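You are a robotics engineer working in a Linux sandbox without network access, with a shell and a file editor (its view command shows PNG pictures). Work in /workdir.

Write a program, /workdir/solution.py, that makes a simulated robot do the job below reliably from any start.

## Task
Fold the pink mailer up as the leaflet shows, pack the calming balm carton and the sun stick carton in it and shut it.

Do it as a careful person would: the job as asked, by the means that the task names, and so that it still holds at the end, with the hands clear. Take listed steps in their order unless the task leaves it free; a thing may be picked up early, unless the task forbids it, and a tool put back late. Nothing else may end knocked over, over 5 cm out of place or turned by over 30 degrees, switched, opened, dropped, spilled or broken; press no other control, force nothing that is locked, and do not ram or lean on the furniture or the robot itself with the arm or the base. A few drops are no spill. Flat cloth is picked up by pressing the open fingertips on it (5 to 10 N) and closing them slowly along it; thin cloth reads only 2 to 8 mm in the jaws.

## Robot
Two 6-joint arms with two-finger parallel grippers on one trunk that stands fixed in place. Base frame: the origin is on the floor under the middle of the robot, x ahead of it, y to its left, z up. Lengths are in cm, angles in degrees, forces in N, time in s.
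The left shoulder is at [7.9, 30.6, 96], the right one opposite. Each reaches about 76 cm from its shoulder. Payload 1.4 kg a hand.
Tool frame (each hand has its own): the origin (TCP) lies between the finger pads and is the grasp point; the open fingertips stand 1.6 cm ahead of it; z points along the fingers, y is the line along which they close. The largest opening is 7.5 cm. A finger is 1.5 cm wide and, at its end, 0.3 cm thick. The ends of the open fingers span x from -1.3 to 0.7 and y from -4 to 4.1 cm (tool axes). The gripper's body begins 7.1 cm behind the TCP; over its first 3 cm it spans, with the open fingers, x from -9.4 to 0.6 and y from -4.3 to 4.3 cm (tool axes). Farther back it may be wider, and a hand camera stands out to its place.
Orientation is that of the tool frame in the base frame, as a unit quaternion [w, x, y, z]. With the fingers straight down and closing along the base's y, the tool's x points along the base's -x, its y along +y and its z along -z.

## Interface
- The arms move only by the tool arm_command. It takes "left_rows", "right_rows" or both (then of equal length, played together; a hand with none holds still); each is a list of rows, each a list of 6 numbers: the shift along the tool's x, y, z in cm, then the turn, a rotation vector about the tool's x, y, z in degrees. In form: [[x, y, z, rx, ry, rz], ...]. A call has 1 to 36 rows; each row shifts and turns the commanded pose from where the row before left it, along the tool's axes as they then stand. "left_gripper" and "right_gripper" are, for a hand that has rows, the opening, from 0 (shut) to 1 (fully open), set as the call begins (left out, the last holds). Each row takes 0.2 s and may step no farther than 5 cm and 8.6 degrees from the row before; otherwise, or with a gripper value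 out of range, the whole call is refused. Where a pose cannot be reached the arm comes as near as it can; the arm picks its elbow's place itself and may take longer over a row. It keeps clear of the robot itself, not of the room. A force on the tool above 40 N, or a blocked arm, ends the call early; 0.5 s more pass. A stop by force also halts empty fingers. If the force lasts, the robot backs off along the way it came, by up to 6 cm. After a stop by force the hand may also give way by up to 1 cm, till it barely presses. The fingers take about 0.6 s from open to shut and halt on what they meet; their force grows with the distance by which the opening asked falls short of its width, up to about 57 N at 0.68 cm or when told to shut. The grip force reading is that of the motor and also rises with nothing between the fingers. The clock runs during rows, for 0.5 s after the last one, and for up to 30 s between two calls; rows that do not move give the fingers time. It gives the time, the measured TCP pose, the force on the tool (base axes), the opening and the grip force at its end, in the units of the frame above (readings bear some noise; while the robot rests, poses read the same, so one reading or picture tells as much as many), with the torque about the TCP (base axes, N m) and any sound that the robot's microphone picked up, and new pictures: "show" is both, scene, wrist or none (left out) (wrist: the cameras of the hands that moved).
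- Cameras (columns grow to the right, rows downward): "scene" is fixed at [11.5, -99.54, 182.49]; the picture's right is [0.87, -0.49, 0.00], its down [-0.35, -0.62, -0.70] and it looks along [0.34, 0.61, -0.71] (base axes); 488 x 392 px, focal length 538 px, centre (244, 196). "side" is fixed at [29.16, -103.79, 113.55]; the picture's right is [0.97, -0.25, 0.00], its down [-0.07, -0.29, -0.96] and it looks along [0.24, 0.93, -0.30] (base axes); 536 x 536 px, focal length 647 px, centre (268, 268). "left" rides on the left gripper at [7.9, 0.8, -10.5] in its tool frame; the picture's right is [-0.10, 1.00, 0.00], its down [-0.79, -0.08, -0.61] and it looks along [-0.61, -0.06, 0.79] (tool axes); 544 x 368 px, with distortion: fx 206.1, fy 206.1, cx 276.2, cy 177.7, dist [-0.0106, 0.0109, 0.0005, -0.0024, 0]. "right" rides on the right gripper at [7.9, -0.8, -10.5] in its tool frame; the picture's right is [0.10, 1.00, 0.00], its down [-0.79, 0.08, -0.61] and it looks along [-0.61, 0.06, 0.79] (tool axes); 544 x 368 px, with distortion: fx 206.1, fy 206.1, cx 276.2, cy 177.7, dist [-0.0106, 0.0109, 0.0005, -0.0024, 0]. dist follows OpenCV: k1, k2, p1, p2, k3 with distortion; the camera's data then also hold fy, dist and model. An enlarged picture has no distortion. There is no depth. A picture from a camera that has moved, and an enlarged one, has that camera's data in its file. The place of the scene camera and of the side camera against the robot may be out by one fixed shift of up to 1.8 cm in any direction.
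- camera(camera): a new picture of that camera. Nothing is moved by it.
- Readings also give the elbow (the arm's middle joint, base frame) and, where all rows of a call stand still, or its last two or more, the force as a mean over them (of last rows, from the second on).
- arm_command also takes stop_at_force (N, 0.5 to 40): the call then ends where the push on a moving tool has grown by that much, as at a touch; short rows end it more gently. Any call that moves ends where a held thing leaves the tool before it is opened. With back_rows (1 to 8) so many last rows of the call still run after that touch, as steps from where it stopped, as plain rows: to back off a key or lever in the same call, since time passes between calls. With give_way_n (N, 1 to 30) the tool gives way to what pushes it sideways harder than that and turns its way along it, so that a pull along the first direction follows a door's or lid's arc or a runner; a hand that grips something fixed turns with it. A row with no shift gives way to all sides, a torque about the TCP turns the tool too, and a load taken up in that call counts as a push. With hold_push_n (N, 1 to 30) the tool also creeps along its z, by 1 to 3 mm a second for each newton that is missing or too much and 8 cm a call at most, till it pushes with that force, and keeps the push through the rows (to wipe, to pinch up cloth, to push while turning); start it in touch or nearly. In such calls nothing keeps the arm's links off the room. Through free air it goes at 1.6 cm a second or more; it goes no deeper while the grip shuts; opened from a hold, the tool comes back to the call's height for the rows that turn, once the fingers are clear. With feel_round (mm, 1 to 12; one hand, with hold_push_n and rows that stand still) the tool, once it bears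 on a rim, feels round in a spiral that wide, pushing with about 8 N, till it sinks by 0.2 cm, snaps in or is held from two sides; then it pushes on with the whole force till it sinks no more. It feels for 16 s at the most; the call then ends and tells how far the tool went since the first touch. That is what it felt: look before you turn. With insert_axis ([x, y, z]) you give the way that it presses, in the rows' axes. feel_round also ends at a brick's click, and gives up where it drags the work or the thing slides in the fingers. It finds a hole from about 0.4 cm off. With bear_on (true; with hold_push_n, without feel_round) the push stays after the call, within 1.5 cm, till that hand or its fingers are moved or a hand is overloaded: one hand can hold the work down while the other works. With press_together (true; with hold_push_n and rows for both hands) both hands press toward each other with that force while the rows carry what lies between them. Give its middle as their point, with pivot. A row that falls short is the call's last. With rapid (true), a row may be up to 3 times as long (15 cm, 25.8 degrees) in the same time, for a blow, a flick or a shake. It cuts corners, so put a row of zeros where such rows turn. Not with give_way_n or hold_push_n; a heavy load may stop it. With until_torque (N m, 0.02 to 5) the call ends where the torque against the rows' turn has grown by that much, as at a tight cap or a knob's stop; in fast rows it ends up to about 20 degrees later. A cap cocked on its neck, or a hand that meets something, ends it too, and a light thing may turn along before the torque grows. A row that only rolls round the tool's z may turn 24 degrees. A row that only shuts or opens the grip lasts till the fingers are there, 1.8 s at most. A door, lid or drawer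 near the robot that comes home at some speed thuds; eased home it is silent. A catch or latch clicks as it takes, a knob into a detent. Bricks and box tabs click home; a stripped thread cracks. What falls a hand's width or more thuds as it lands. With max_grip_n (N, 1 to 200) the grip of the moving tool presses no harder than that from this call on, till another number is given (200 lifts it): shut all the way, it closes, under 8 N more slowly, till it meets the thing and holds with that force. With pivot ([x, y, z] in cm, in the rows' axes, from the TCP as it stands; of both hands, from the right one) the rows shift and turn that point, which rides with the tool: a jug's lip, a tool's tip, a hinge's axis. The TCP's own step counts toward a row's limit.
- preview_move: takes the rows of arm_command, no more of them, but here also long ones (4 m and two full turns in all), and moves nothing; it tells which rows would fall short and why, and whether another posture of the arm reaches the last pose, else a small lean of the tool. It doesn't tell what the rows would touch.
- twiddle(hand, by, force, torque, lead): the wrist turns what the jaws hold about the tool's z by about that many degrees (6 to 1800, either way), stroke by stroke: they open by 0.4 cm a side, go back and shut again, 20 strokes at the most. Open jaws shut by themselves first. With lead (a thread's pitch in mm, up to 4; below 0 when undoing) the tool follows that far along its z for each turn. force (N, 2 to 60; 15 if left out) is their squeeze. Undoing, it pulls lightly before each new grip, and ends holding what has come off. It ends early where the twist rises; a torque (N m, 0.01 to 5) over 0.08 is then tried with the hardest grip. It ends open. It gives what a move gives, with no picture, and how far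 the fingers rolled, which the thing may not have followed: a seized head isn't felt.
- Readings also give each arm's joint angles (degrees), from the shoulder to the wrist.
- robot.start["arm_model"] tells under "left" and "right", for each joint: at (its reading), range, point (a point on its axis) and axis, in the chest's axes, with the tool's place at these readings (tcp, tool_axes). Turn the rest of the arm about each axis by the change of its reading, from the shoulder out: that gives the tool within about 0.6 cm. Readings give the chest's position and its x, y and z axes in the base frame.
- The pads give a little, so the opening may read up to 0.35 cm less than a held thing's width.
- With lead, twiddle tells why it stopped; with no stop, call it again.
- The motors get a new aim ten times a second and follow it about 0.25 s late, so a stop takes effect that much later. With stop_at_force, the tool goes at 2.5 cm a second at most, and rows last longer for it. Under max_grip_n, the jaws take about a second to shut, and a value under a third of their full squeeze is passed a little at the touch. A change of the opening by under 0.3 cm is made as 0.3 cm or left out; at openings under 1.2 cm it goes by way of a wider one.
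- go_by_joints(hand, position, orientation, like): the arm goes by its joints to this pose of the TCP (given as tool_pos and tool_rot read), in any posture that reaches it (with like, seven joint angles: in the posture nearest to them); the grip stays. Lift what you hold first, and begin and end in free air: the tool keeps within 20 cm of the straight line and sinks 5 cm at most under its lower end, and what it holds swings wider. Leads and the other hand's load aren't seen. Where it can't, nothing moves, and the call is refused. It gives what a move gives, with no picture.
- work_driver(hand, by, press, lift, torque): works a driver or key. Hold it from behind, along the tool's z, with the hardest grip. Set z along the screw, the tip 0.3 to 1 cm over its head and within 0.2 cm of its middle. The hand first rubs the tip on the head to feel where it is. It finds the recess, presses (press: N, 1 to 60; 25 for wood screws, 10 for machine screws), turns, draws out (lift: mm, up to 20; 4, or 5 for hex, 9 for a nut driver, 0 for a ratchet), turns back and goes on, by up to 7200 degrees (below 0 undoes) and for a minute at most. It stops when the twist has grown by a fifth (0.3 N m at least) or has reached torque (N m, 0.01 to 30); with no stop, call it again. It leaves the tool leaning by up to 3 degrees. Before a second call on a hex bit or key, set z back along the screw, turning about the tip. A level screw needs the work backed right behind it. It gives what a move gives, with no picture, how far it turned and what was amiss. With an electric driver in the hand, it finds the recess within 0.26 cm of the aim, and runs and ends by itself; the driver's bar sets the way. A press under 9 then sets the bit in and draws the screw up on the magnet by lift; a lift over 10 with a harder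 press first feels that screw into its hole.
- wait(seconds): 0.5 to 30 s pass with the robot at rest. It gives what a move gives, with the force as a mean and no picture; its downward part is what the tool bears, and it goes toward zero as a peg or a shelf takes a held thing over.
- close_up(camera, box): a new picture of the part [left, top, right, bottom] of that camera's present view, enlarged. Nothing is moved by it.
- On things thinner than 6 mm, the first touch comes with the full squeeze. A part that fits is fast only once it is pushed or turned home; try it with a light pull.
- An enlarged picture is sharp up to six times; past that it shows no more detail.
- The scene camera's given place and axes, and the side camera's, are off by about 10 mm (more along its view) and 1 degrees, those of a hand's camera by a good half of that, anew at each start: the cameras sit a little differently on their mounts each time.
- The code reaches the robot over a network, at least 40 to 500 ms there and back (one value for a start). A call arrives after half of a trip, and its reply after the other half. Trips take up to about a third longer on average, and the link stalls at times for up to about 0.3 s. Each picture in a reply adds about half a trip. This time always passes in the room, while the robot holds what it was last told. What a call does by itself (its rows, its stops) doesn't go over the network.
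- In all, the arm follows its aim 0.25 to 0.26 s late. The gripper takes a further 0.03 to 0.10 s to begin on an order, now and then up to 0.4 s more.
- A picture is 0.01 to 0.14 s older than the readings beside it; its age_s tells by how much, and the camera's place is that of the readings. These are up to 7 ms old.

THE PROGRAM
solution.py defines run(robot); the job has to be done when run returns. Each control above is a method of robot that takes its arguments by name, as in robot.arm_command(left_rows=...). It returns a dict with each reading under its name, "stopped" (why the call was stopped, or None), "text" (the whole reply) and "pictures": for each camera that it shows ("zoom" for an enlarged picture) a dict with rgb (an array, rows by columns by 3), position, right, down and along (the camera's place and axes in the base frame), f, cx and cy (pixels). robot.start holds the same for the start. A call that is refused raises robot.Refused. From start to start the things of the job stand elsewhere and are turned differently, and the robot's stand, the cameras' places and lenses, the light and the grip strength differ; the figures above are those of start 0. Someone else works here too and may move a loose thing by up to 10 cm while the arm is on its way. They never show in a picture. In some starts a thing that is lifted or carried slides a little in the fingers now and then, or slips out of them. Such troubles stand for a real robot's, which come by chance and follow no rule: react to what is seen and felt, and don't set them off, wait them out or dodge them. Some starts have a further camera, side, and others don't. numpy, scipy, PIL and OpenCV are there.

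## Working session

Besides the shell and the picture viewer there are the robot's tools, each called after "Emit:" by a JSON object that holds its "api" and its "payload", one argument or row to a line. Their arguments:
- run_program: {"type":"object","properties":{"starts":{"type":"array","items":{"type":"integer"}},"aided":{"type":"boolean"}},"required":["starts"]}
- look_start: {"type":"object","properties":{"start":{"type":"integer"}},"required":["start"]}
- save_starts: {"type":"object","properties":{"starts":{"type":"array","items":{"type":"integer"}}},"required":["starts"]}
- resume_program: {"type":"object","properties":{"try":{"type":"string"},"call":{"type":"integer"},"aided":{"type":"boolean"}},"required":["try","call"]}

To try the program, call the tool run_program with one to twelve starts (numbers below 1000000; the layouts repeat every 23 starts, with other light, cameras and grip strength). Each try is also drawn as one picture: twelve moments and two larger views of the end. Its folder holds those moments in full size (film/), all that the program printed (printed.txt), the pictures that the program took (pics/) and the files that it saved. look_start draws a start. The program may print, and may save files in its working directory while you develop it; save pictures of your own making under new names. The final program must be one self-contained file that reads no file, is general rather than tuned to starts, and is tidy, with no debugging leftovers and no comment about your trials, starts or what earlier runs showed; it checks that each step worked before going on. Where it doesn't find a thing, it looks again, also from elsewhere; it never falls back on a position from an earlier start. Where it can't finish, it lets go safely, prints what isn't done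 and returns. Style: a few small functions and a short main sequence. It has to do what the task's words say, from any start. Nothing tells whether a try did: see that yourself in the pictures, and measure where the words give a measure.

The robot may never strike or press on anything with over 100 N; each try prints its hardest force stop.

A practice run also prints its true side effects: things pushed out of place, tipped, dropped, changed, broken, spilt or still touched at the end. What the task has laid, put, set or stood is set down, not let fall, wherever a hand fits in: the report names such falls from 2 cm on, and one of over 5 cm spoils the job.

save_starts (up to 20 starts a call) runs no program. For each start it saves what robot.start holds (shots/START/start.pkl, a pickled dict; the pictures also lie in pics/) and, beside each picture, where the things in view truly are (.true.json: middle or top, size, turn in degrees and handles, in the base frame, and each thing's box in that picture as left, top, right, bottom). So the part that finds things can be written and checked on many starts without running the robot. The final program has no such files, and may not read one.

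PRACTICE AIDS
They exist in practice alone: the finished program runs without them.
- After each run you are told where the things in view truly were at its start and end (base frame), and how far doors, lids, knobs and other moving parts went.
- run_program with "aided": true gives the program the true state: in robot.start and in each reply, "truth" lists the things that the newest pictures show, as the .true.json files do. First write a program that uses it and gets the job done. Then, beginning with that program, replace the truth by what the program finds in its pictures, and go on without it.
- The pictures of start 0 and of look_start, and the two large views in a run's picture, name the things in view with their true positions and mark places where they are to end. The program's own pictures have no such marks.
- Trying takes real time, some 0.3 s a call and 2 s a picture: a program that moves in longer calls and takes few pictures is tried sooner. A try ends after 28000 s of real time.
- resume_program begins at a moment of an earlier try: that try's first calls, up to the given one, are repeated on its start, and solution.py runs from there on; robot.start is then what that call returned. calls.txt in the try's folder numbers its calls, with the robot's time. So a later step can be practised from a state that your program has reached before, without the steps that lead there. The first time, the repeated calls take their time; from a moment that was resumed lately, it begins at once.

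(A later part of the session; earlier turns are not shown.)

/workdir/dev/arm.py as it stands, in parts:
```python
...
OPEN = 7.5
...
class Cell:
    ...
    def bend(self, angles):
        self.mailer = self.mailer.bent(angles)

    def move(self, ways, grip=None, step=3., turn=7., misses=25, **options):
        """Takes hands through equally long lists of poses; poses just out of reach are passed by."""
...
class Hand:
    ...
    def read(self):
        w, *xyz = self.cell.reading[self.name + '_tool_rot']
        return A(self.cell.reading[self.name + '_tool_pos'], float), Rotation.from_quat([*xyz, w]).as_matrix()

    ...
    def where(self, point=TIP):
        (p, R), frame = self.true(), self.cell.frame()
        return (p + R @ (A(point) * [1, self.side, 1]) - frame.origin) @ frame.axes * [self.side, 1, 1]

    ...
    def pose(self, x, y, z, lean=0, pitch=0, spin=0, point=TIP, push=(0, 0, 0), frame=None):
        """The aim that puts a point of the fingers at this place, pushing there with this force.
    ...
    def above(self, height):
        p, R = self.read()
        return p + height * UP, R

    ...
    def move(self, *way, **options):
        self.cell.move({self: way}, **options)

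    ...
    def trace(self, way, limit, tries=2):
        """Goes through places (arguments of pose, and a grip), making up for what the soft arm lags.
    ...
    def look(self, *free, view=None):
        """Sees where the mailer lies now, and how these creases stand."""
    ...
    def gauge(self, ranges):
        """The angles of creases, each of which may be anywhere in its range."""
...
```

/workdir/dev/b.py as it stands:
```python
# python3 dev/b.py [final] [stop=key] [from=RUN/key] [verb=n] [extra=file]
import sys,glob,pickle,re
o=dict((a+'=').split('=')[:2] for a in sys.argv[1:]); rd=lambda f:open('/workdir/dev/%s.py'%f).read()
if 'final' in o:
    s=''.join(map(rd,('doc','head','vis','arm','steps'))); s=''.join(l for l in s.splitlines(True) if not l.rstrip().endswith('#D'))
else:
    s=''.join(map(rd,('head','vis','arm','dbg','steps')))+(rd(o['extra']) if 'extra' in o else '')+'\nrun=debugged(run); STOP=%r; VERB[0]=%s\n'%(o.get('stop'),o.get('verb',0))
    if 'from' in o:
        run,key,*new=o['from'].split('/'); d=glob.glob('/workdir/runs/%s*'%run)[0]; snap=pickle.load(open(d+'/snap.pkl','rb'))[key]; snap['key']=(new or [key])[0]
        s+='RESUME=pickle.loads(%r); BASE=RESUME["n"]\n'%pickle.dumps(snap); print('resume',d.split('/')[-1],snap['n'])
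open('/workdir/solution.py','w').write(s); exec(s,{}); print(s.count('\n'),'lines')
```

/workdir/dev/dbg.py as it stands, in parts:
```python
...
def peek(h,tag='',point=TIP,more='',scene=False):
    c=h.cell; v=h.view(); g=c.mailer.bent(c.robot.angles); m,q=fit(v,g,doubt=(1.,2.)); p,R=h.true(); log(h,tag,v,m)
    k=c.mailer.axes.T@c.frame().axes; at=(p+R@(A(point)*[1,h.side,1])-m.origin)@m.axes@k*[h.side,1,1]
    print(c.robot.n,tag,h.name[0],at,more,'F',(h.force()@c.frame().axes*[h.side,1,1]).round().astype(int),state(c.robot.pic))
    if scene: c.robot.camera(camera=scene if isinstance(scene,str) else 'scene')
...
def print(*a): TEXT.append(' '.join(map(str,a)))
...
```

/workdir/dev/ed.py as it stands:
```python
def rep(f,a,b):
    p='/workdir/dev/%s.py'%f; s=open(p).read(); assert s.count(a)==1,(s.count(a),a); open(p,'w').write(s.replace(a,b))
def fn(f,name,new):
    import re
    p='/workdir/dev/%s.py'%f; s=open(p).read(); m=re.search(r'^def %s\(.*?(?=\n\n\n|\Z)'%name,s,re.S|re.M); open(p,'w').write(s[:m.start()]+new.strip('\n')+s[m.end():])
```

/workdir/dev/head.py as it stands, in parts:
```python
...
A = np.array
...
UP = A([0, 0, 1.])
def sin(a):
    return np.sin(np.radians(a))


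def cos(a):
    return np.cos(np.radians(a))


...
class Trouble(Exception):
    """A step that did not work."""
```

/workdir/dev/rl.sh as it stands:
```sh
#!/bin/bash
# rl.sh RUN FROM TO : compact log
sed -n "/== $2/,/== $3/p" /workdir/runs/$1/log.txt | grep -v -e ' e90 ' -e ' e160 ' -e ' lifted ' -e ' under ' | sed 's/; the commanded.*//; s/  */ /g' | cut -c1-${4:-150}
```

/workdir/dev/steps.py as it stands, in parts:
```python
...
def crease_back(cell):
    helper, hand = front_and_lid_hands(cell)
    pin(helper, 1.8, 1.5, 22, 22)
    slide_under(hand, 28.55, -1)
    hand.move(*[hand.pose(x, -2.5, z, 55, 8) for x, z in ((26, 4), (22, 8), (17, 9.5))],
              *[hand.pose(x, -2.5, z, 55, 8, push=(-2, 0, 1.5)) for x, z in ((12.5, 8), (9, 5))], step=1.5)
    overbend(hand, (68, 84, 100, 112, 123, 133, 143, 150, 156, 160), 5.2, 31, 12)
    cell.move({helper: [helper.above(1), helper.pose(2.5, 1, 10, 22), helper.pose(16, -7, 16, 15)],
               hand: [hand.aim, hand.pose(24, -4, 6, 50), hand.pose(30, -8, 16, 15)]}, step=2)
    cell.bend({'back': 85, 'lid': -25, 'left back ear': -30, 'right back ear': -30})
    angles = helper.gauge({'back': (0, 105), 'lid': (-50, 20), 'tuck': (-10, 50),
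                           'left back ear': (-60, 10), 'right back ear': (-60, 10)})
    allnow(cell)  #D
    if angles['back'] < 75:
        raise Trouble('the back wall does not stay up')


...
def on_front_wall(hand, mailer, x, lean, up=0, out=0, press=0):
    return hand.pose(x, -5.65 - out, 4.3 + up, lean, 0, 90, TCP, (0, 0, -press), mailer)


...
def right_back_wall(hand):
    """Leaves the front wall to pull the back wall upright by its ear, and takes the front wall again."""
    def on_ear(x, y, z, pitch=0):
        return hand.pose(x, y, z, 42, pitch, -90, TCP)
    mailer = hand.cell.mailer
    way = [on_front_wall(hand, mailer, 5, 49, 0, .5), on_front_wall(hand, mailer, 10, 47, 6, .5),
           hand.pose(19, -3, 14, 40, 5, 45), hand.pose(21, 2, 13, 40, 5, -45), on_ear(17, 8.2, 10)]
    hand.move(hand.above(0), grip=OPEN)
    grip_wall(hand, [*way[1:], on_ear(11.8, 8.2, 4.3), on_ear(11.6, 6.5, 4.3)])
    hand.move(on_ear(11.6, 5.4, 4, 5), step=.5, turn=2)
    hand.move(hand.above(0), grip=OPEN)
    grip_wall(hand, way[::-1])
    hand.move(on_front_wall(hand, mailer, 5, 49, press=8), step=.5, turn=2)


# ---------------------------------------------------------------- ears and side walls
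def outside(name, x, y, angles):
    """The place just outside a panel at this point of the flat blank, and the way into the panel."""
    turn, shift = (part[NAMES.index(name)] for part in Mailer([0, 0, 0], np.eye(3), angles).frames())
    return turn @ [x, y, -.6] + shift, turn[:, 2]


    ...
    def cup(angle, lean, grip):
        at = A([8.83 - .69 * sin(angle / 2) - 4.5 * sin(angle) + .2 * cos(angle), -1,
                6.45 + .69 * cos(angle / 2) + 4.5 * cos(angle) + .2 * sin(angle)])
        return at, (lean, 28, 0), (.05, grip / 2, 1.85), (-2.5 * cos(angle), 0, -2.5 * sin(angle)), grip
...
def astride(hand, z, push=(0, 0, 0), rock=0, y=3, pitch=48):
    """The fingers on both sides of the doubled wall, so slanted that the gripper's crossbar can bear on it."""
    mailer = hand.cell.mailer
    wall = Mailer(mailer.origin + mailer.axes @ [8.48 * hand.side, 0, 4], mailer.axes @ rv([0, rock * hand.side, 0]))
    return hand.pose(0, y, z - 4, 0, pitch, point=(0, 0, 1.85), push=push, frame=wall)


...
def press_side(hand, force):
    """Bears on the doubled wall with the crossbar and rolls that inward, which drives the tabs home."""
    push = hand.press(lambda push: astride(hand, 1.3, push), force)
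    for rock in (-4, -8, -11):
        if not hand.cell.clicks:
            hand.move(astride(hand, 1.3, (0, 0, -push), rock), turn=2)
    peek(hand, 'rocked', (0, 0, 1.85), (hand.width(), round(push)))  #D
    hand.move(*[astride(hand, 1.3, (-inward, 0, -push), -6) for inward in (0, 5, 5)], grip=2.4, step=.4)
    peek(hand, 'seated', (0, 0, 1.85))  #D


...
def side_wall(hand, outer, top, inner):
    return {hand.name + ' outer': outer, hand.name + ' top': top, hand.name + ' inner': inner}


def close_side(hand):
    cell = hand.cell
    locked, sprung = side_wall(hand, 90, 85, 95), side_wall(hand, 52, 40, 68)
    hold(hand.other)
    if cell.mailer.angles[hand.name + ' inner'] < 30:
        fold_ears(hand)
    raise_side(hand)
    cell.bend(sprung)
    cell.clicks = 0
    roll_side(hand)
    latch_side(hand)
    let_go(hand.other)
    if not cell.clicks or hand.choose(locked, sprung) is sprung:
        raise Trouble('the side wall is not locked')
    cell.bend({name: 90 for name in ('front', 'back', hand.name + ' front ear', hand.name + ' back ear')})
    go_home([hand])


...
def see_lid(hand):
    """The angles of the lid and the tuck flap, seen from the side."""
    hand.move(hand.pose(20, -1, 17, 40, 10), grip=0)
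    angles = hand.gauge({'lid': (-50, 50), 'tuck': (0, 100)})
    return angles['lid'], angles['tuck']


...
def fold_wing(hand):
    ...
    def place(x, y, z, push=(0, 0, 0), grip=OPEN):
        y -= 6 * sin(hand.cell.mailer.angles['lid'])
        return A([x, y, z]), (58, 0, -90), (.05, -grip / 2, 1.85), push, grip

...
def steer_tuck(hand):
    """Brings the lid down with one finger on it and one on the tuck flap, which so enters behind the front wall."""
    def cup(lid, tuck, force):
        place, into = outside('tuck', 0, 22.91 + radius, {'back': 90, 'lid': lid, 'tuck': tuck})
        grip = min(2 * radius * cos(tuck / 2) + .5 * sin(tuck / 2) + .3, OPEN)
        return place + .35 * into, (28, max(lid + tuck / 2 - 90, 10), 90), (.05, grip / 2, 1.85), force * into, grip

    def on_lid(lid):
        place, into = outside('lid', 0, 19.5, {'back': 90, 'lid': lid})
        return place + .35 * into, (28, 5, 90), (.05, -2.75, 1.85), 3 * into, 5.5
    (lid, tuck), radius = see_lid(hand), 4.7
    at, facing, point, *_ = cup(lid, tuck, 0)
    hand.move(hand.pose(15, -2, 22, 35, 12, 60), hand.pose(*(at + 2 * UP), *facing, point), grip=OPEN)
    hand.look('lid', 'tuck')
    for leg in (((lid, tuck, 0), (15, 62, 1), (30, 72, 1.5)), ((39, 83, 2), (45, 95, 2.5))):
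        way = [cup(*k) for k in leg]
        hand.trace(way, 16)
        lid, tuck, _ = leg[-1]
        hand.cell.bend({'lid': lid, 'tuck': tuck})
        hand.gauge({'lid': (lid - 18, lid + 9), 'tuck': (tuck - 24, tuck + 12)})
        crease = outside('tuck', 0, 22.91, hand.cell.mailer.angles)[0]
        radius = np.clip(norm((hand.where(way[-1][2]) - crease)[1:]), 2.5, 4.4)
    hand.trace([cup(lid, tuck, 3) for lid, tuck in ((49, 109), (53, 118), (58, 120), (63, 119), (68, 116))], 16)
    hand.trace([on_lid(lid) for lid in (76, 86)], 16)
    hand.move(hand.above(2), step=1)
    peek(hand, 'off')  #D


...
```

```bash
cd /workdir && dev/rl.sh 086_start33 crease_tuck shut_lid 130; for r in 086_start36 086_start38; do dev/rl.sh $r fold_wings xxx 130 | grep -e flat -e steer -e 'gauge L.* T ' -e off| tr '\n' ';'; echo; done
```

```text
== crease_tuck.1 411 t632
 gauge F 95(91) L -31(-32)
420 held l [ 3.8 -5.7 4.1] F [ 2 -2 13] # M39.9,-0.1 y-91 t0 
 gauge L -33(-32) T 27(22)
430 see_lid r q0.76 d0.8,1 T~57 # M40.4,0.0 y-90 t0 F=90 L=6
 gauge L 5(6) T 57(22)
== fold_wings.1 434 t684
436 see_wings r q0.78 d1.3,2 # L=4 T=51
 gauge L 1(4) lG 8(0) rG 3(-1)
 gauge F 94(90) L 2(4)
446 held l [ 3.4 -5.8 4.3] F [ 1 -2 11] # M40.1,0.6 y-91 t2 L=1
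 gauge L 0(1) T 57(51)
451 pinched r [12.5 5.6 11.6] 0.24 F [ 1 -1 0] # rG=2
456 see_lid r q0.75 d0.6,1 rG~38 # M40.2,0.6 y-91 t1 L=-1
 gauge L -6(-1) T 55(51)
458 fold_wing r q0.80 d2.2,2 # rG=37
 gauge L -3(-1) rG 36(37)
468 flat r [ 4.3 5.7 12.2] 0.69 F [2 0 1] # M40.2,0.6 y-91 t0 F=88 rG=172
475 see_wings r q0.90 d1.3,3 # rG=96
 gauge L -5(-2) lG 5(0) rG 95(96)
478 hold r q0.87 d0.8,3 
 gauge F 89(89) L -5(-2)
485 held r [ 4. -5.6 3.8] F [-1 -1 9] # M40.2,-0.5 y-88 t0 F=90
487 see_lid l q0.60 d1.7,3 
 gauge L -5(-2) T 52(51)
490 pinched l [11.4 5.5 12.1] 0.24 F [ 0 -1 0] # lG=3
495 see_lid l q0.79 d0.3,1 T~42 # M40.2,-0.6 y-87 t0 lG=35
 gauge L -3(-0) T 42(51)
 gauge L -3(-0) lG 34(35)
507 flat l [ 4.5 5.3 12.6] 0.72 F [ 2 -1 1] # L=1 T=41 lG=172
514 see_wings r q0.91 d1.9,3 # M40.2,-1.2 y-86 t0 L=-1 lG=95
 gauge L -2(-1) lG 93(95) rG 95(95)
== shut_lid.1 515 t842
 gauge L -6(-4) T 59(54); gauge L -3(-2) T 55(54);478 flat r [ 4.5 5.3 12.7] 0.7 F [ 4 -1 1] # L=1 rG=172; gauge L -5(-5) T 55(54); gauge L -4(-5) T 53(54);516 flat l [ 4.3 5.6 12.3] 0.67 F [ 2 -1 0] # L=-0 lG=172; gauge L -7(-4) T 53(53); gauge L -6(-4) T 54(53);535 steer_tuck r q0.93 d0.4,0 # B=91 L=32 T=68; gauge L 34(32) T 68(68);539 steer_tuck r q0.88 d0.6,0 # L=40 T=97; gauge L 44(40) T 96(97);553 off r [ 0.2 -3.7 8.5] F [ 1 0 -1] # M40.2,-0.4 y-94 t0 L=86 T=94; gauge L 87(86) T 85(94); gauge L 88(91) T 85(88);
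 gauge L -3(-1) T 60(55); gauge L -1(-3) T 52(55);450 flat r [ 4.3 5.4 12.2] 0.66 F [ 2 -1 0] # L=1 rG=172; gauge L -2(-2) T 55(54); gauge L -2(-1) T 50(54);490 flat l [ 4.2 5.4 12. ] 0.72 F [2 1 0] # M40.7,-0.4 y-88 t0 T=45 lG=172; gauge L -2(-2) T 45(45); gauge L -1(-2) T 44(45);510 steer_tuck r q0.67 d0.6,1 # L=33 T=72; gauge L 34(33) T 73(72);514 steer_tuck r q0.75 d0.6,1 # L=43 T=95; gauge L 45(43) T 95(95);528 off r [ 0.7 -4.7 7.7] F [ 0 0 -1] # M39.7,-1.1 y-90 t0 L=89 T=91 lG=93 rG=94; gauge L 88(89) T 86(91); gauge L 88(91) T 85(88);
```

```bash
cd /workdir && cat > /tmp/e.py <<'E'
exec(open('/workdir/dev/ed.py').read())
rep('steps','''    (lid, tuck), radius = see_lid(hand), 4.7
    at, facing, point, *_ = cup(lid, tuck, 0)
    hand.move(hand.pose(15, -2, 22, 35, 12, 60), hand.pose(*(at + 2 * UP), *facing, point), grip=OPEN)
    hand.look('lid', 'tuck')
    for leg in (((lid, tuck, 0), (15, 62, 1), (30, 72, 1.5)), ((39, 83, 2), (45, 95, 2.5))):
''','''    (lid, tuck), radius = see_lid(hand), 4.3
    at, facing, point, *_ = cup(lid, tuck, 0)
    hand.move(hand.pose(16, 1, 25, 35, 12, 60), hand.pose(*(at + 3.3 * UP), *facing, point), grip=OPEN)
    hand.look('lid', 'tuck')
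    for leg in (((lid, tuck, 0), (lid + 6, 62, 1), (18, 73, 1.5), (30, 79, 1.5)), ((39, 87, 2), (45, 96, 2.5))):
''')
rep('steps','''        hand.gauge({'lid': (lid - 18, lid + 9), 'tuck': (tuck - 24, tuck + 12)})
''','''        if hand.gauge({'lid': (lid - 30, lid + 12), 'tuck': (tuck - 42, tuck + 12)})['tuck'] < tuck - 20:
            raise Trouble('the finger is not on the tuck flap')
''')
rep('steps','''        radius = np.clip(norm((hand.where(way[-1][2]) - crease)[1:]), 2.5, 4.4)
''','''        radius = np.clip(norm((hand.where(way[-1][2]) - crease)[1:]), 2.5, 4.4)
        print('   radius', radius)  #D
''')
rep('steps',"return A([x, y, z]), (58, 0, -90), (.05, -grip / 2, 1.85), push, grip","return A([x, y, z]), (58, 0, -82), (.05, -grip / 2, 1.85), push, grip")
rep('steps','''    hand.move(*[hand.pose(x, -2.5, z, 55, 8) for x, z in ((26, 4), (22, 8), (17, 9.5))],
              *[hand.pose(x, -2.5, z, 55, 8, push=(-2, 0, 1.5)) for x, z in ((12.5, 8), (9, 5))], step=1.5)
''','''    hand.move(*[hand.pose(x, -2.5, z, 55, 8) for x, z in ((24, 1.4), (19.5, 2.2), (17, 6), (14, 7))],
              *[hand.pose(x, -2.5, z, 55, 8, push=(-2, 0, 1.5)) for x, z in ((11, 5.6), (9, 4.4))], step=1.5)
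''')
E
python3 /tmp/e.py; echo "MAXFAIL=1" > dev/x0.py; python3 dev/b.py from=086_start33/shut_lid.1 verb=1 extra=x0
```

```text
resume 086_start33 515
1420 lines
```

Emit:
{"api": "resume_program", "payload": {
  "try": "086_start33",
  "call": 515,
  "aided": true
}}

```text
start 33: the program ran to its end; ended at 893 s after 45 calls; force stops 1, the hardest at 41 N; side effects: none; picture: runs/087_start33/film.png
truly, at the start (base frame, cm): pink mailer middle [48.5, -1.3, 74.1], turned -46.0 degrees; calming balm carton middle [49.6, 35.8, 74.9], turned -91.0 degrees; pink mailer inside top [48.8, -1.0, 74.3], turned -46.0 degrees; sun stick carton middle [47.9, -31.0, 74.9], turned 12.0 degrees; pink mailer left inner wall middle [35.5, 12.4, 74.1], turned to 0.0 degrees (shut 90.0, open 0.0); pink mailer left wall top middle [37.9, 9.9, 74.1], turned to 0.0 degrees (shut 90.0, open 0.0); pink mailer left outer wall middle [40.3, 7.4, 74.1], turned to -0.0 degrees (shut 90.0, open 0.0); pink mailer left back ear middle [47.2, 12.7, 74.1], turned to 0.0 degrees (shut 90.0, open 0.0); pink mailer left front ear middle [34.7, 0.7, 74.1], turned to -0.0 degrees (shut 90.0, open 0.0); pink mailer front wall middle [42.2, -7.3, 74.1], turned to 0.0 degrees (shut 90.0, open 0.0); pink mailer left lid wing middle [54.3, 18.0, 74.1], turned to 0.0 degrees (shut 90.0, open 0.0); pink mailer back wall middle [54.9, 4.8, 74.1], turned to -0.0 degrees (shut 90.0, open 0.0); pink mailer right front ear middle [49.8, -15.2, 74.1], turned to -0.0 degrees (shut 90.0, open 0.0); pink mailer lid middle [61.2, 10.7, 74.1], turned to -0.0 degrees (shut 90.0, open 0.0); pink mailer right outer wall middle [56.8, -10.0, 74.1], turned to -0.0 degrees (shut 90.0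, open 0.0); pink mailer right wall top middle [59.2, -12.5, 74.1], turned to 0.0 degrees (shut 90.0, open 0.0)
truly, at the end (base frame, cm): pink mailer middle [39.9, -2.1, 74.1], turned -87.0 degrees; calming balm carton middle [40.2, 1.5, 75.2], turned -87.0 degrees; pink mailer inside top [40.3, -2.1, 74.3], turned -87.0 degrees; sun stick carton middle [40.7, -5.5, 75.2], turned -87.0 degrees; pink mailer right lid wing middle [40.2, -9.6, 82.3], turned to 95.2 degrees (shut 90.0, open 0.0); pink mailer right wall top middle [40.4, -10.6, 80.5], turned to 88.6 degrees (shut 90.0, open 0.0); pink mailer right front ear middle [37.3, -10.8, 77.1], turned to 89.5 degrees (shut 90.0, open 0.0); pink mailer right outer wall middle [40.4, -10.9, 77.3], turned to 89.6 degrees (shut 90.0, open 0.0); pink mailer left lid wing middle [39.4, 5.4, 82.3], turned to 95.3 degrees (shut 90.0, open 0.0); pink mailer left wall top middle [39.5, 6.4, 80.4], turned to 93.1 degrees (shut 90.0, open 0.0); pink mailer right inner wall middle [40.4, -10.2, 77.4], turned to 90.7 degrees (shut 90.0, open 0.0); pink mailer tuck flap middle [34.5, -2.4, 86.9], turned to 56.6 degrees (shut 90.0, open 0.0); pink mailer left front ear middle [36.4, 6.2, 77.1], turned to 89.5 degrees (shut 90.0, open 0.0); pink mailer right back ear middle [43.5, -10.4, 77.1], turned to 89.5 degrees (shut 90.0, open 0.0); pink mailer left outer wall middle [39.5, 6.7, 77.3], turned to 89.6 degrees (shut 90.0, open 0.0); pink mailer left inner wall middle [39.5, 6.0, 77.3], turned to 86.2 degrees (shut 90.0, open 0.0)
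truly, parts that move: pink mailer left inner wall turns from 90 (shut) to 0 (open) degrees: 0 at the start, 0 to 110.8 on the way, 86.2 at the end; pink mailer left wall top turns from 90 (shut) to 0 (open) degrees: 0 at the start, -0.1 to 99.4 on the way, 93.1 at the end; pink mailer left outer wall turns from 90 (shut) to 0 (open) degrees: -0 at the start, -0 to 90.5 on the way, 89.6 at the end; pink mailer left back ear turns from 90 (shut) to 0 (open) degrees: 0 at the start, -76.4 to 161.1 on the way, 89.5 at the end; pink mailer left front ear turns from 90 (shut) to 0 (open) degrees: -0 at the start, -0 to 167 on the way, 89.5 at the end; pink mailer front wall turns from 90 (shut) to 0 (open) degrees: 0 at the start, 0 to 132.5 on the way, 90.5 at the end; pink mailer left lid wing turns from 90 (shut) to 0 (open) degrees: 0 at the start, 0 to 172 on the way, 95.3 at the end; pink mailer back wall turns from 90 (shut) to 0 (open) degrees: -0 at the start, -0 to 160.4 on the way, 91.2 at the end
== shut_lid.1 515 t842
517 see_lid l q0.75 d1.8,0  
   gauge L -2(-1) T 38(41)
520 see_lid r q0.85 d1.8,2  
   gauge L -1(-1) T 38(41)
522 steer_tuck r q0.84 d1.3,0  
529 t3 r [ 0.2 -2.9 15.2] want [ 0.  -4.  14.8] lead [-0.4  0.5  0.7] F [0 1 3] # L=33 T=75
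530 steer_tuck r q0.75 d0.7,1  
   gauge L 34(33) T 77(75)
   radius 2.574485762241286
534 t1 r [ 0.2 -3.8 12.8] want [ 0.  -3.9 12.4] lead [-0.6  0.5  0.2] F [ 1 -2  3] # L=42 T=94
535 steer_tuck r q0.85 d0.2,1  
   gauge L 44(42) T 94(94)
   radius 2.5622341719046937
541 t4 r [-0.1 -4.1  7.7] want [ 0.  -4.6  8. ] lead [ 0.1  0.1 -0.4] F [ 2 -3  2] # M40.9,-1.0 y-86 t0 L=67 T=108
545 t1 r [ 0.  -2.   7.3] want [ 0.  -1.9  7.2] lead [-1.   1.6  1.1] F [ 0 -1  1] # M40.1,-1.4 y-88 t0 B=91 L=85 T=56
547 off r [ 0.3 -4.8  8.8]  F [-1  1  0] # L=74
551 see_top r q0.88 d1.1,1  # M39.9,-2.1 y-87 t0 L=48
   gauge L 49(48) T 56(57)
553 see_top r q0.87 d0.2,1  
   gauge L 48(48) T 62(57)
557  t=893 T=57 lG=95 rG=95 lFE=90 rFE=90 rBE=90 lO=90 lW=93 lI=86 rO=90 rW=89 rI=91 
shut_lid: the lid does not stay shut
  FAILED [('shut_lid', 1360)]
560  t=893 T=57 lG=95 rG=95 lFE=90 rFE=90 rBE=90 lO=90 lW=93 lI=86 rO=90 rW=89 rI=91
```

```bash
cd /workdir && cat > /tmp/e.py <<'E'
exec(open('/workdir/dev/ed.py').read())
fn('steps','steer_tuck','''
def steer_tuck(hand):
    """Brings the lid down with one finger on it and one on the tuck flap, which so enters behind the front wall."""
    def cup(lid, tuck, force):
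        place, into = outside('tuck', 0, 22.91 + radius, {'back': 90, 'lid': lid, 'tuck': tuck})
        grip = min(2 * radius * cos(tuck / 2) + .5 * sin(tuck / 2) + .3, OPEN)
        return place + .35 * into, (28, max(lid + tuck / 2 - 90, 10), 90), (.05, grip / 2, 1.85), force * into, grip

    def on_lid(lid, pitch, grip):
        place, into = outside('lid', 0, 22.91 - radius, {'back': 90, 'lid': lid})
        return place + .35 * into, (28, pitch, 90), (.05, -grip / 2, 1.85), 3 * into, grip
    (lid, tuck), radius = see_lid(hand), 4.5
    at, facing, point, *_ = cup(lid, tuck, 0)
    hand.move(hand.pose(16, 1, 25, 35, 12, 60), hand.pose(*(at + 3.2 * UP), *facing, point), grip=OPEN)
    hand.look('lid', 'tuck')
    for leg in (((lid, tuck, 0), (lid + 8, 62, 1), (20, 70, 1.5), (32, 76, 1.5)), ((39, 85, 2), (45, 96, 2.5))):
        way = [cup(*k) for k in leg]
        hand.trace(way, 16)
        lid, tuck, _ = leg[-1]
        hand.cell.bend({'lid': lid, 'tuck': tuck})
        if hand.gauge({'lid': (lid - 30, lid + 12), 'tuck': (tuck - 39, tuck + 12)})['tuck'] < tuck - 18:
            raise Trouble('the finger is not on the tuck flap')
        crease = outside('tuck', 0, 22.91, hand.cell.mailer.angles)[0]
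        radius = np.clip(norm((hand.where(way[-1][2]) - crease)[1:]), 2.5, 4.4)
        print('   radius', radius)  #D
    leg = [(lid, tuck) for lid, tuck in ((49, 109), (53, 118), (58, 121), (63, 120), (68, 116), (73, 111), (78, 105))
           if 10.96 * cos(lid) > radius - .5]           # till the finger is down on the front wall
    way = [cup(lid, tuck, 3) for lid, tuck in leg]
    hand.trace(way + [on_lid(lid, pitch, way[-1][-1]) for lid, pitch in ((leg[-1][0] + 5, 22), (86, 4))], 16)
    hand.move(hand.above(2), step=1)
    peek(hand, 'off')  #D
''')
E
python3 /tmp/e.py; python3 dev/b.py from=086_start33/shut_lid.1 verb=2 extra=x0
```

```text
resume 086_start33 515
1422 lines
```

Emit:
{"api": "resume_program", "payload": {
  "try": "086_start33",
  "call": 515,
  "aided": true
}}

```text
start 33: the program ran to its end; ended at 910 s after 61 calls; force stops 0; side effects: none; picture: runs/088_start33/film.png
truly, at the start (base frame, cm): pink mailer middle [48.5, -1.3, 74.1], turned -46.0 degrees; calming balm carton middle [49.6, 35.8, 74.9], turned -91.0 degrees; pink mailer inside top [48.8, -1.0, 74.3], turned -46.0 degrees; sun stick carton middle [47.9, -31.0, 74.9], turned 12.0 degrees; pink mailer left inner wall middle [35.5, 12.4, 74.1], turned to 0.0 degrees (shut 90.0, open 0.0); pink mailer left wall top middle [37.9, 9.9, 74.1], turned to 0.0 degrees (shut 90.0, open 0.0); pink mailer left outer wall middle [40.3, 7.4, 74.1], turned to -0.0 degrees (shut 90.0, open 0.0); pink mailer left back ear middle [47.2, 12.7, 74.1], turned to 0.0 degrees (shut 90.0, open 0.0); pink mailer left front ear middle [34.7, 0.7, 74.1], turned to -0.0 degrees (shut 90.0, open 0.0); pink mailer front wall middle [42.2, -7.3, 74.1], turned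 to 0.0 degrees (shut 90.0, open 0.0); pink mailer left lid wing middle [54.3, 18.0, 74.1], turned to 0.0 degrees (shut 90.0, open 0.0); pink mailer back wall middle [54.9, 4.8, 74.1], turned to -0.0 degrees (shut 90.0, open 0.0); pink mailer right front ear middle [49.8, -15.2, 74.1], turned to -0.0 degrees (shut 90.0, open 0.0); pink mailer lid middle [61.2, 10.7, 74.1], turned to -0.0 degrees (shut 90.0, open 0.0); pink mailer right outer wall middle [56.8, -10.0, 74.1], turned to -0.0 degrees (shut 90.0, open 0.0); pink mailer right wall top middle [59.2, -12.5, 74.1], turned to 0.0 degrees (shut 90.0, open 0.0)
truly, at the end (base frame, cm): calming balm carton middle [39.5, 1.7, 75.2], turned -82.0 degrees; pink mailer right wall top middle [40.0, -10.1, 80.5], turned to 88.6 degrees (shut 90.0, open 0.0); pink mailer left wall top middle [38.5, 6.9, 80.4], turned to 93.1 degrees (shut 90.0, open 0.0); pink mailer right outer wall middle [40.1, -10.4, 77.3], turned to 89.6 degrees (shut 90.0, open 0.0); pink mailer right inner wall middle [40.0, -9.7, 77.4], turned to 90.8 degrees (shut 90.0, open 0.0); pink mailer right lid wing middle [40.0, -9.0, 77.9], turned to 95.2 degrees (shut 90.0, open 0.0); pink mailer left outer wall middle [38.5, 7.2, 77.3], turned to 89.6 degrees (shut 90.0, open 0.0); pink mailer left inner wall middle [38.5, 6.5, 77.3], turned to 86.2 degrees (shut 90.0, open 0.0); pink mailer left lid wing middle [38.7, 5.9, 77.9], turned to 95.3 degrees (shut 90.0, open 0.0); pink mailer lid middle [39.3, -1.6, 80.2], turned to 91.4 degrees (shut 90.0, open 0.0); pink mailer front wall middle [33.6, -2.1, 77.3], turned to 89.3 degrees (shut 90.0, open 0.0); pink mailer tuck flap middle [33.9, -2.1, 77.2], turned to 88.2 degrees (shut 90.0, open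 0.0); pink mailer back wall middle [44.8, -1.1, 77.3], turned to 91.0 degrees (shut 90.0, open 0.0)
truly, parts that move: pink mailer left inner wall turns from 90 (shut) to 0 (open) degrees: 0 at the start, 0 to 86.2 on the way, 86.2 at the end; pink mailer left wall top turns from 90 (shut) to 0 (open) degrees: 0 at the start, 0 to 93.1 on the way, 93.1 at the end; pink mailer left outer wall turns from 90 (shut) to 0 (open) degrees: -0 at the start, -0 to 89.6 on the way, 89.6 at the end; pink mailer left back ear turns from 90 (shut) to 0 (open) degrees: 0 at the start, 0 to 89.5 on the way, 89.5 at the end; pink mailer left front ear turns from 90 (shut) to 0 (open) degrees: -0 at the start, -0 to 89.5 on the way, 89.5 at the end; pink mailer front wall turns from 90 (shut) to 0 (open) degrees: 0 at the start, 0 to 90.8 on the way, 89.3 at the end; pink mailer left lid wing turns from 90 (shut) to 0 (open) degrees: 0 at the start, 0 to 95.4 on the way, 95.3 at the end; pink mailer back wall turns from 90 (shut) to 0 (open) degrees: -0 at the start, -0 to 91.2 on the way, 91 at the end
== shut_lid.1 515 t842
517 see_lid l q0.90 d1.7,1  
   gauge L -2(-1) T 41(41)
520 see_lid r q0.84 d1.8,2  
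   gauge L -1(-1) T 39(41)
522 steer_tuck r q0.84 d1.3,0  
525 t0 r [ 0.3  4.1 21.3] want [ 0.   3.3 21.1] lead [-0.3  0.1  0.5] F [ 2 -2 -1] # T=45
528 t1 r [ 0.2  0.9 19.2] want [ 0.   0.3 19.2] lead [-0.3  0.5  0.9] F [ 0 -1 -1] # L=11 T=55
530 t2 r [ 0.2 -1.7 17.2] want [ 0.  -2.6 17. ] lead [-0.3  0.5  0.9] F [-2  4  3] # L=23 T=66
532 t3 r [ 0.1 -3.5 15. ] want [ 0.  -4.5 14.6] lead [-0.4  0.5  0.7] F [-1  1  2] # L=33 T=74
533 steer_tuck r q0.73 d0.7,1  
   gauge L 34(33) T 75(74)
   radius 2.977326609124182
536 t0 r [ 0.2 -4.3 13.4] want [ 0.  -3.9 13.5] lead [-0.3  0.5  0.4] F [ 1 -3  1] # L=41 T=81
539 t1 r [ 0.1 -4.4 12.1] want [ 0.  -4.2 12. ] lead [-0.6  0.4  0.1] F [ 0 -2  3] # L=44 T=93
540 steer_tuck r q0.82 d0.4,1  
   gauge L 46(44) T 93(93)
   radius 2.94319802249085
542 t0 r [-0.1 -4.4 10.9] want [ 0. -4. 11.] lead [-0.2  0.2 -0. ] F [ 0 -2  4] # L=50 T=102
544 t1 r [ 0.6 -4.2 10.1] want [ 0.  -3.8 10.2] lead [-0.2  0.2  0.1] F [-2  0  2] # L=55 T=114
546 t2 r [ 0.2 -4.   9.3] want [ 0.  -3.9  9.3] lead [-0.2  0.  -0.1] F [ 0 -3  3] # M40.7,-1.0 y-86 t0 L=56 T=121
549 t3 r [ 0.2 -4.1  8.7] want [ 0.  -4.2  8.5] lead [ 0.2 -0.6 -0.8] F [-1 -1  2] # M40.7,-0.9 y-87 t0 L=60
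552 t4 r [-0.1 -4.   7.6] want [ 0.  -4.6  7.6] lead [ 0.6 -1.3 -1.9] F [-1  0  2] # B=91 L=62
555 t5 r [ 0.  -4.9  6.7] want [ 0.  -4.9  6.7] lead [ 1.  -1.6 -2.4] F [-1  0  1] # L=70 T=116
558 t6 r [ 0.8 -1.9  7.6] want [ 0.  -2.1  8.4] lead [ 0.9 -1.  -1.6] F [0 0 6] # M39.8,-1.4 y-85 t1 F=87 L=85 T=94
561 t7 r [ 0.2 -1.7  6.6] want [ 0.  -2.3  7.3] lead [ 0.4 -0.6 -0.7] F [-1  1  4] # M39.5,-1.4 y-85 t0 F=89 L=91 T=88
563 off r [ 0.6 -4.4  7.4]  F [0 0 0] 
567 see_top r q0.91 d1.2,1  
   gauge L 87(91) T 85(88)
   press 4 7
572 see_top r q0.91 d0.1,0  
   gauge L 88(91) T 85(88)
576  t=910 F=89 B=91 L=91 T=88 lG=95 rG=95 rBE=90 lO=90 lW=93 lI=86 rO=90 rW=89 rI=91 
The mailer is packed and shut.
```

```bash
cd /workdir; for r in 33 34 36 38 39; do echo "--$r"; grep -e pinched -e rocked -e seated -e '~ ' -e 'press' -e choose runs/086_start$r/log.txt | grep -v 'pinched . \[1[012]\.' | sed 's/; the commanded.*//; s/  */ /g; s/\[[^]]*\]//' | cut -c1-120; done
```

```text
--33
236 pinched r  1.65 F [ 0 0 -1] # M40.1,1.1 y-88 t0 rBE=92 rO=90 rW=75 rI=95
240 pinched r  0.87 F [1 0 1] # rBE=90 rW=60 rI=119
259 rocked r  (1.35, 12) F [10 -9 21] # M39.9,1.7 y-87 t0 F=88 B=91 lBE=-12 rW=67 rI=113
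261 seated r  F [ 1 -1 15] # rW=74 rI=95
266 pinched r  0.93 F [-1 1 -2] # M39.7,1.4 y-88 t0 rW=68 rI=112
285 rocked r  (1.35, 12) F [ 7 -9 22] # M40.0,1.9 y-86 t0 rW=77 rI=103
 !! 286 press_side stopped in row 2 (right hand): the force on the tool passed its limit at 41 N (the readings are from 
 ~ 286 heard: click, click
 choose 
292 choose r q0.63 d2.1,4 lBE~-46 B~82 # M39.7,1.6 y-88 t0 rW=89 rI=90
350 pinched l  2.37 F [ 0 -1 0] # M40.6,-1.5 y-91 t0 B=89 lO=90 lW=98 lI=61
354 pinched l  0.9 F [ 2 -1 1] # lW=69 lI=111
 ~ 358 heard: click, click
360 rocked l  (0.99, 14) F [ 6 -6 27] # lBE=90 lW=86 lI=94
362 seated l  F [ 5 -3 24] # lW=95 lI=86
 choose 
368 choose l q0.87 d0.5,1 # M40.5,-2.4 y-89 t0 
--34
272 pinched r  0.97 F [ 1 -1 0] # rBE=90 rO=90 rW=68 rI=112
 ~ 287 heard: click, click
288 rocked r  (1.01, 16) F [ 5 -9 29] # M42.0,1.5 y-90 t0 F=90 B=91 rFE=90 lBE=-13 rW=80 rI=100
290 seated r  F [ 2 -5 25] # rW=95 rI=86
 choose 
296 choose r q0.63 d1.4,2 B~82 lBE~-60 
349 pinched l  2.11 F [-2 1 0] # lO=90 lW=95 lI=66
353 pinched l  0.86 F [-1 1 0] # M41.5,-1.6 y-93 t0 lBE=90 lW=61 lI=119
 !! 356 press stopped in row 6 (left hand): the held thing left the tool
 ~ 360 heard: click, click
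361 rocked l  (1.21, 8) F [ 4 -6 16] # M42.3,-2.1 y-94 t0 lW=81 lI=99
363 seated l  F [ 5 1 13] # lW=92 lI=88
 choose 
369 choose l q0.85 d2.0,2 # M42.0,-1.8 y-93 t0 
--36
277 pinched r  0.87 F [ 1 1 -1] # M41.2,1.2 y-88 t0 rBE=90 rO=90 rW=66 rI=114
 ~ 293 heard: click, click
294 rocked r  (1.19, 12) F [ 5 -9 26] # M41.0,1.8 y-87 t0 F=90 B=91 lBE=-12 rW=83 rI=98
296 seated r  F [ 3 -4 22] # rW=93 rI=87
 choose 
302 choose r q0.60 d1.2,2 lBE~-57 B~81 
357 pinched l  2.32 F [ 0 -2 -2] # M40.6,-1.3 y-93 t0 lFE=90 lO=90 lW=97 lI=63
361 pinched l  0.87 F [ 3 -1 -1] # lW=64 lI=116
 ~ 365 heard: click, click
366 rocked l  (0.99, 12) F [ 6 -9 24] # lBE=90 lW=80 lI=101
368 seated l  F [ 6 -1 19] # lW=94 lI=86
 choose 
--38
247 pinched r  1.47 F [ 3 -2 2] # rFE=93 rO=90 rW=70 rI=104
251 pinched r  0.87 F [ 1 1 -2] # rFE=90 rW=60 rI=119
269 rocked r  (1.32, 12) F [ 8 -10 24] # M41.0,2.5 y-85 t0 F=89 B=91 rW=66 rI=114
 ~ 270 heard: click, click
271 seated r  F [ 2 3 14] # lBE=-13 rW=90 rI=90
 choose 
277 choose r q0.48 d1.3,2 lBE~-60 B~81 
333 pinched l  2.37 F [ 2 -1 0] # M41.5,-1.0 y-92 t0 lO=89 lW=98 lI=63
337 pinched l  0.9 F [ 2 -1 0] # lW=68 lI=112
 ~ 341 heard: click, click
342 rocked l  (0.96, 9) F [ 4 -12 25] # lW=80 lI=101
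 !! 343 press_side stopped in row 2 (left hand): the force on the tool passed its limit at 52 N (the readings are from 
 choose 
349 choose l q0.87 d1.6,1 # lW=93 lI=86
--39
252 pinched r  1.02 F [-2 1 -2] # M41.1,0.7 y-87 t0 B=83 rFE=90 rBE=90 rO=90 rW=66 rI=114
270 rocked r  (1.29, 11) F [ 5 -7 24] # M41.4,1.0 y-81 t0 B=91
272 seated r  F [ 2 0 16] # rW=74 rI=94
277 pinched r  0.93 F [ 0 0 -1] # M41.1,0.6 y-83 t0 lBE=-11 rW=65 rI=115
 ~ 293 heard: click, click
294 rocked r  (1.27, 12) F [ 4 -11 28] # M41.2,0.6 y-82 t0 F=88 rW=80 rI=100
296 seated r  F [ 2 -5 22] # rW=89 rI=91
 choose 
302 choose r q0.52 d1.5,2 lBE~-40 B~80 # M41.2,0.5 y-83 t0 rW=91 rI=88
369 pinched l  2.3 F [ 2 -2 0] # M41.6,-1.4 y-90 t0 lFE=90 lO=90 lW=98 lI=62
373 pinched l  0.9 F [1 0 0] # M41.6,-1.4 y-89 t0 lW=69 lI=111
 ~ 376 heard: click, click
379 rocked l  (0.98, 16) F [ 8 -7 30] # M41.7,-1.6 y-90 t0 lW=91 lI=90
 !! 380 press_side 
 !! 381 press_side stopped in row 13 (left hand): the force on the tool passed its limit at 45 N (the readings are from 
 choose 
387 choose l q0.91 d1.8,3 # lW=93 lI=86
```

```bash
cd /workdir && cat > /tmp/e.py <<'E'
exec(open('/workdir/dev/ed.py').read())
rep('steps','''    hand.move(*[astride(hand, 1.3, (-inward, 0, -push), -6) for inward in (0, 5, 5)], grip=2.4, step=.4)
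''','''    if hand.cell.clicks:
        push *= .65
        hand.move(astride(hand, 1.3, (0, 0, -push), -6), step=.7)
    hand.move(*[astride(hand, 1.3, (-inward, 0, -push), -6) for inward in (0, 5, 5)], grip=2.4, step=.4)
''')
rep('steps','''    hand.move(on_front_wall(hand, mailer, 5, 49, press=8), step=.5, turn=2)
''','''    hand.move(on_front_wall(hand, mailer, 5, 49, press=8), step=.5, turn=2)
    hand.cell.bend({'back': 90, hand.name + ' back ear': -12})
''')
rep('steps','''    locked, sprung = side_wall(hand, 90, 85, 95), side_wall(hand, 52, 40, 68)
''','''    upright = dict.fromkeys(('front', 'back', hand.name + ' front ear', hand.name + ' back ear'), 90)
    locked, sprung = {**upright, **side_wall(hand, 90, 90, 90)}, side_wall(hand, 52, 40, 68)
''')
rep('steps','''    cell.bend({name: 90 for name in ('front', 'back', hand.name + ' front ear', hand.name + ' back ear')})
''','')
E
python3 /tmp/e.py; python3 dev/b.py
```

```text
1424 lines
```

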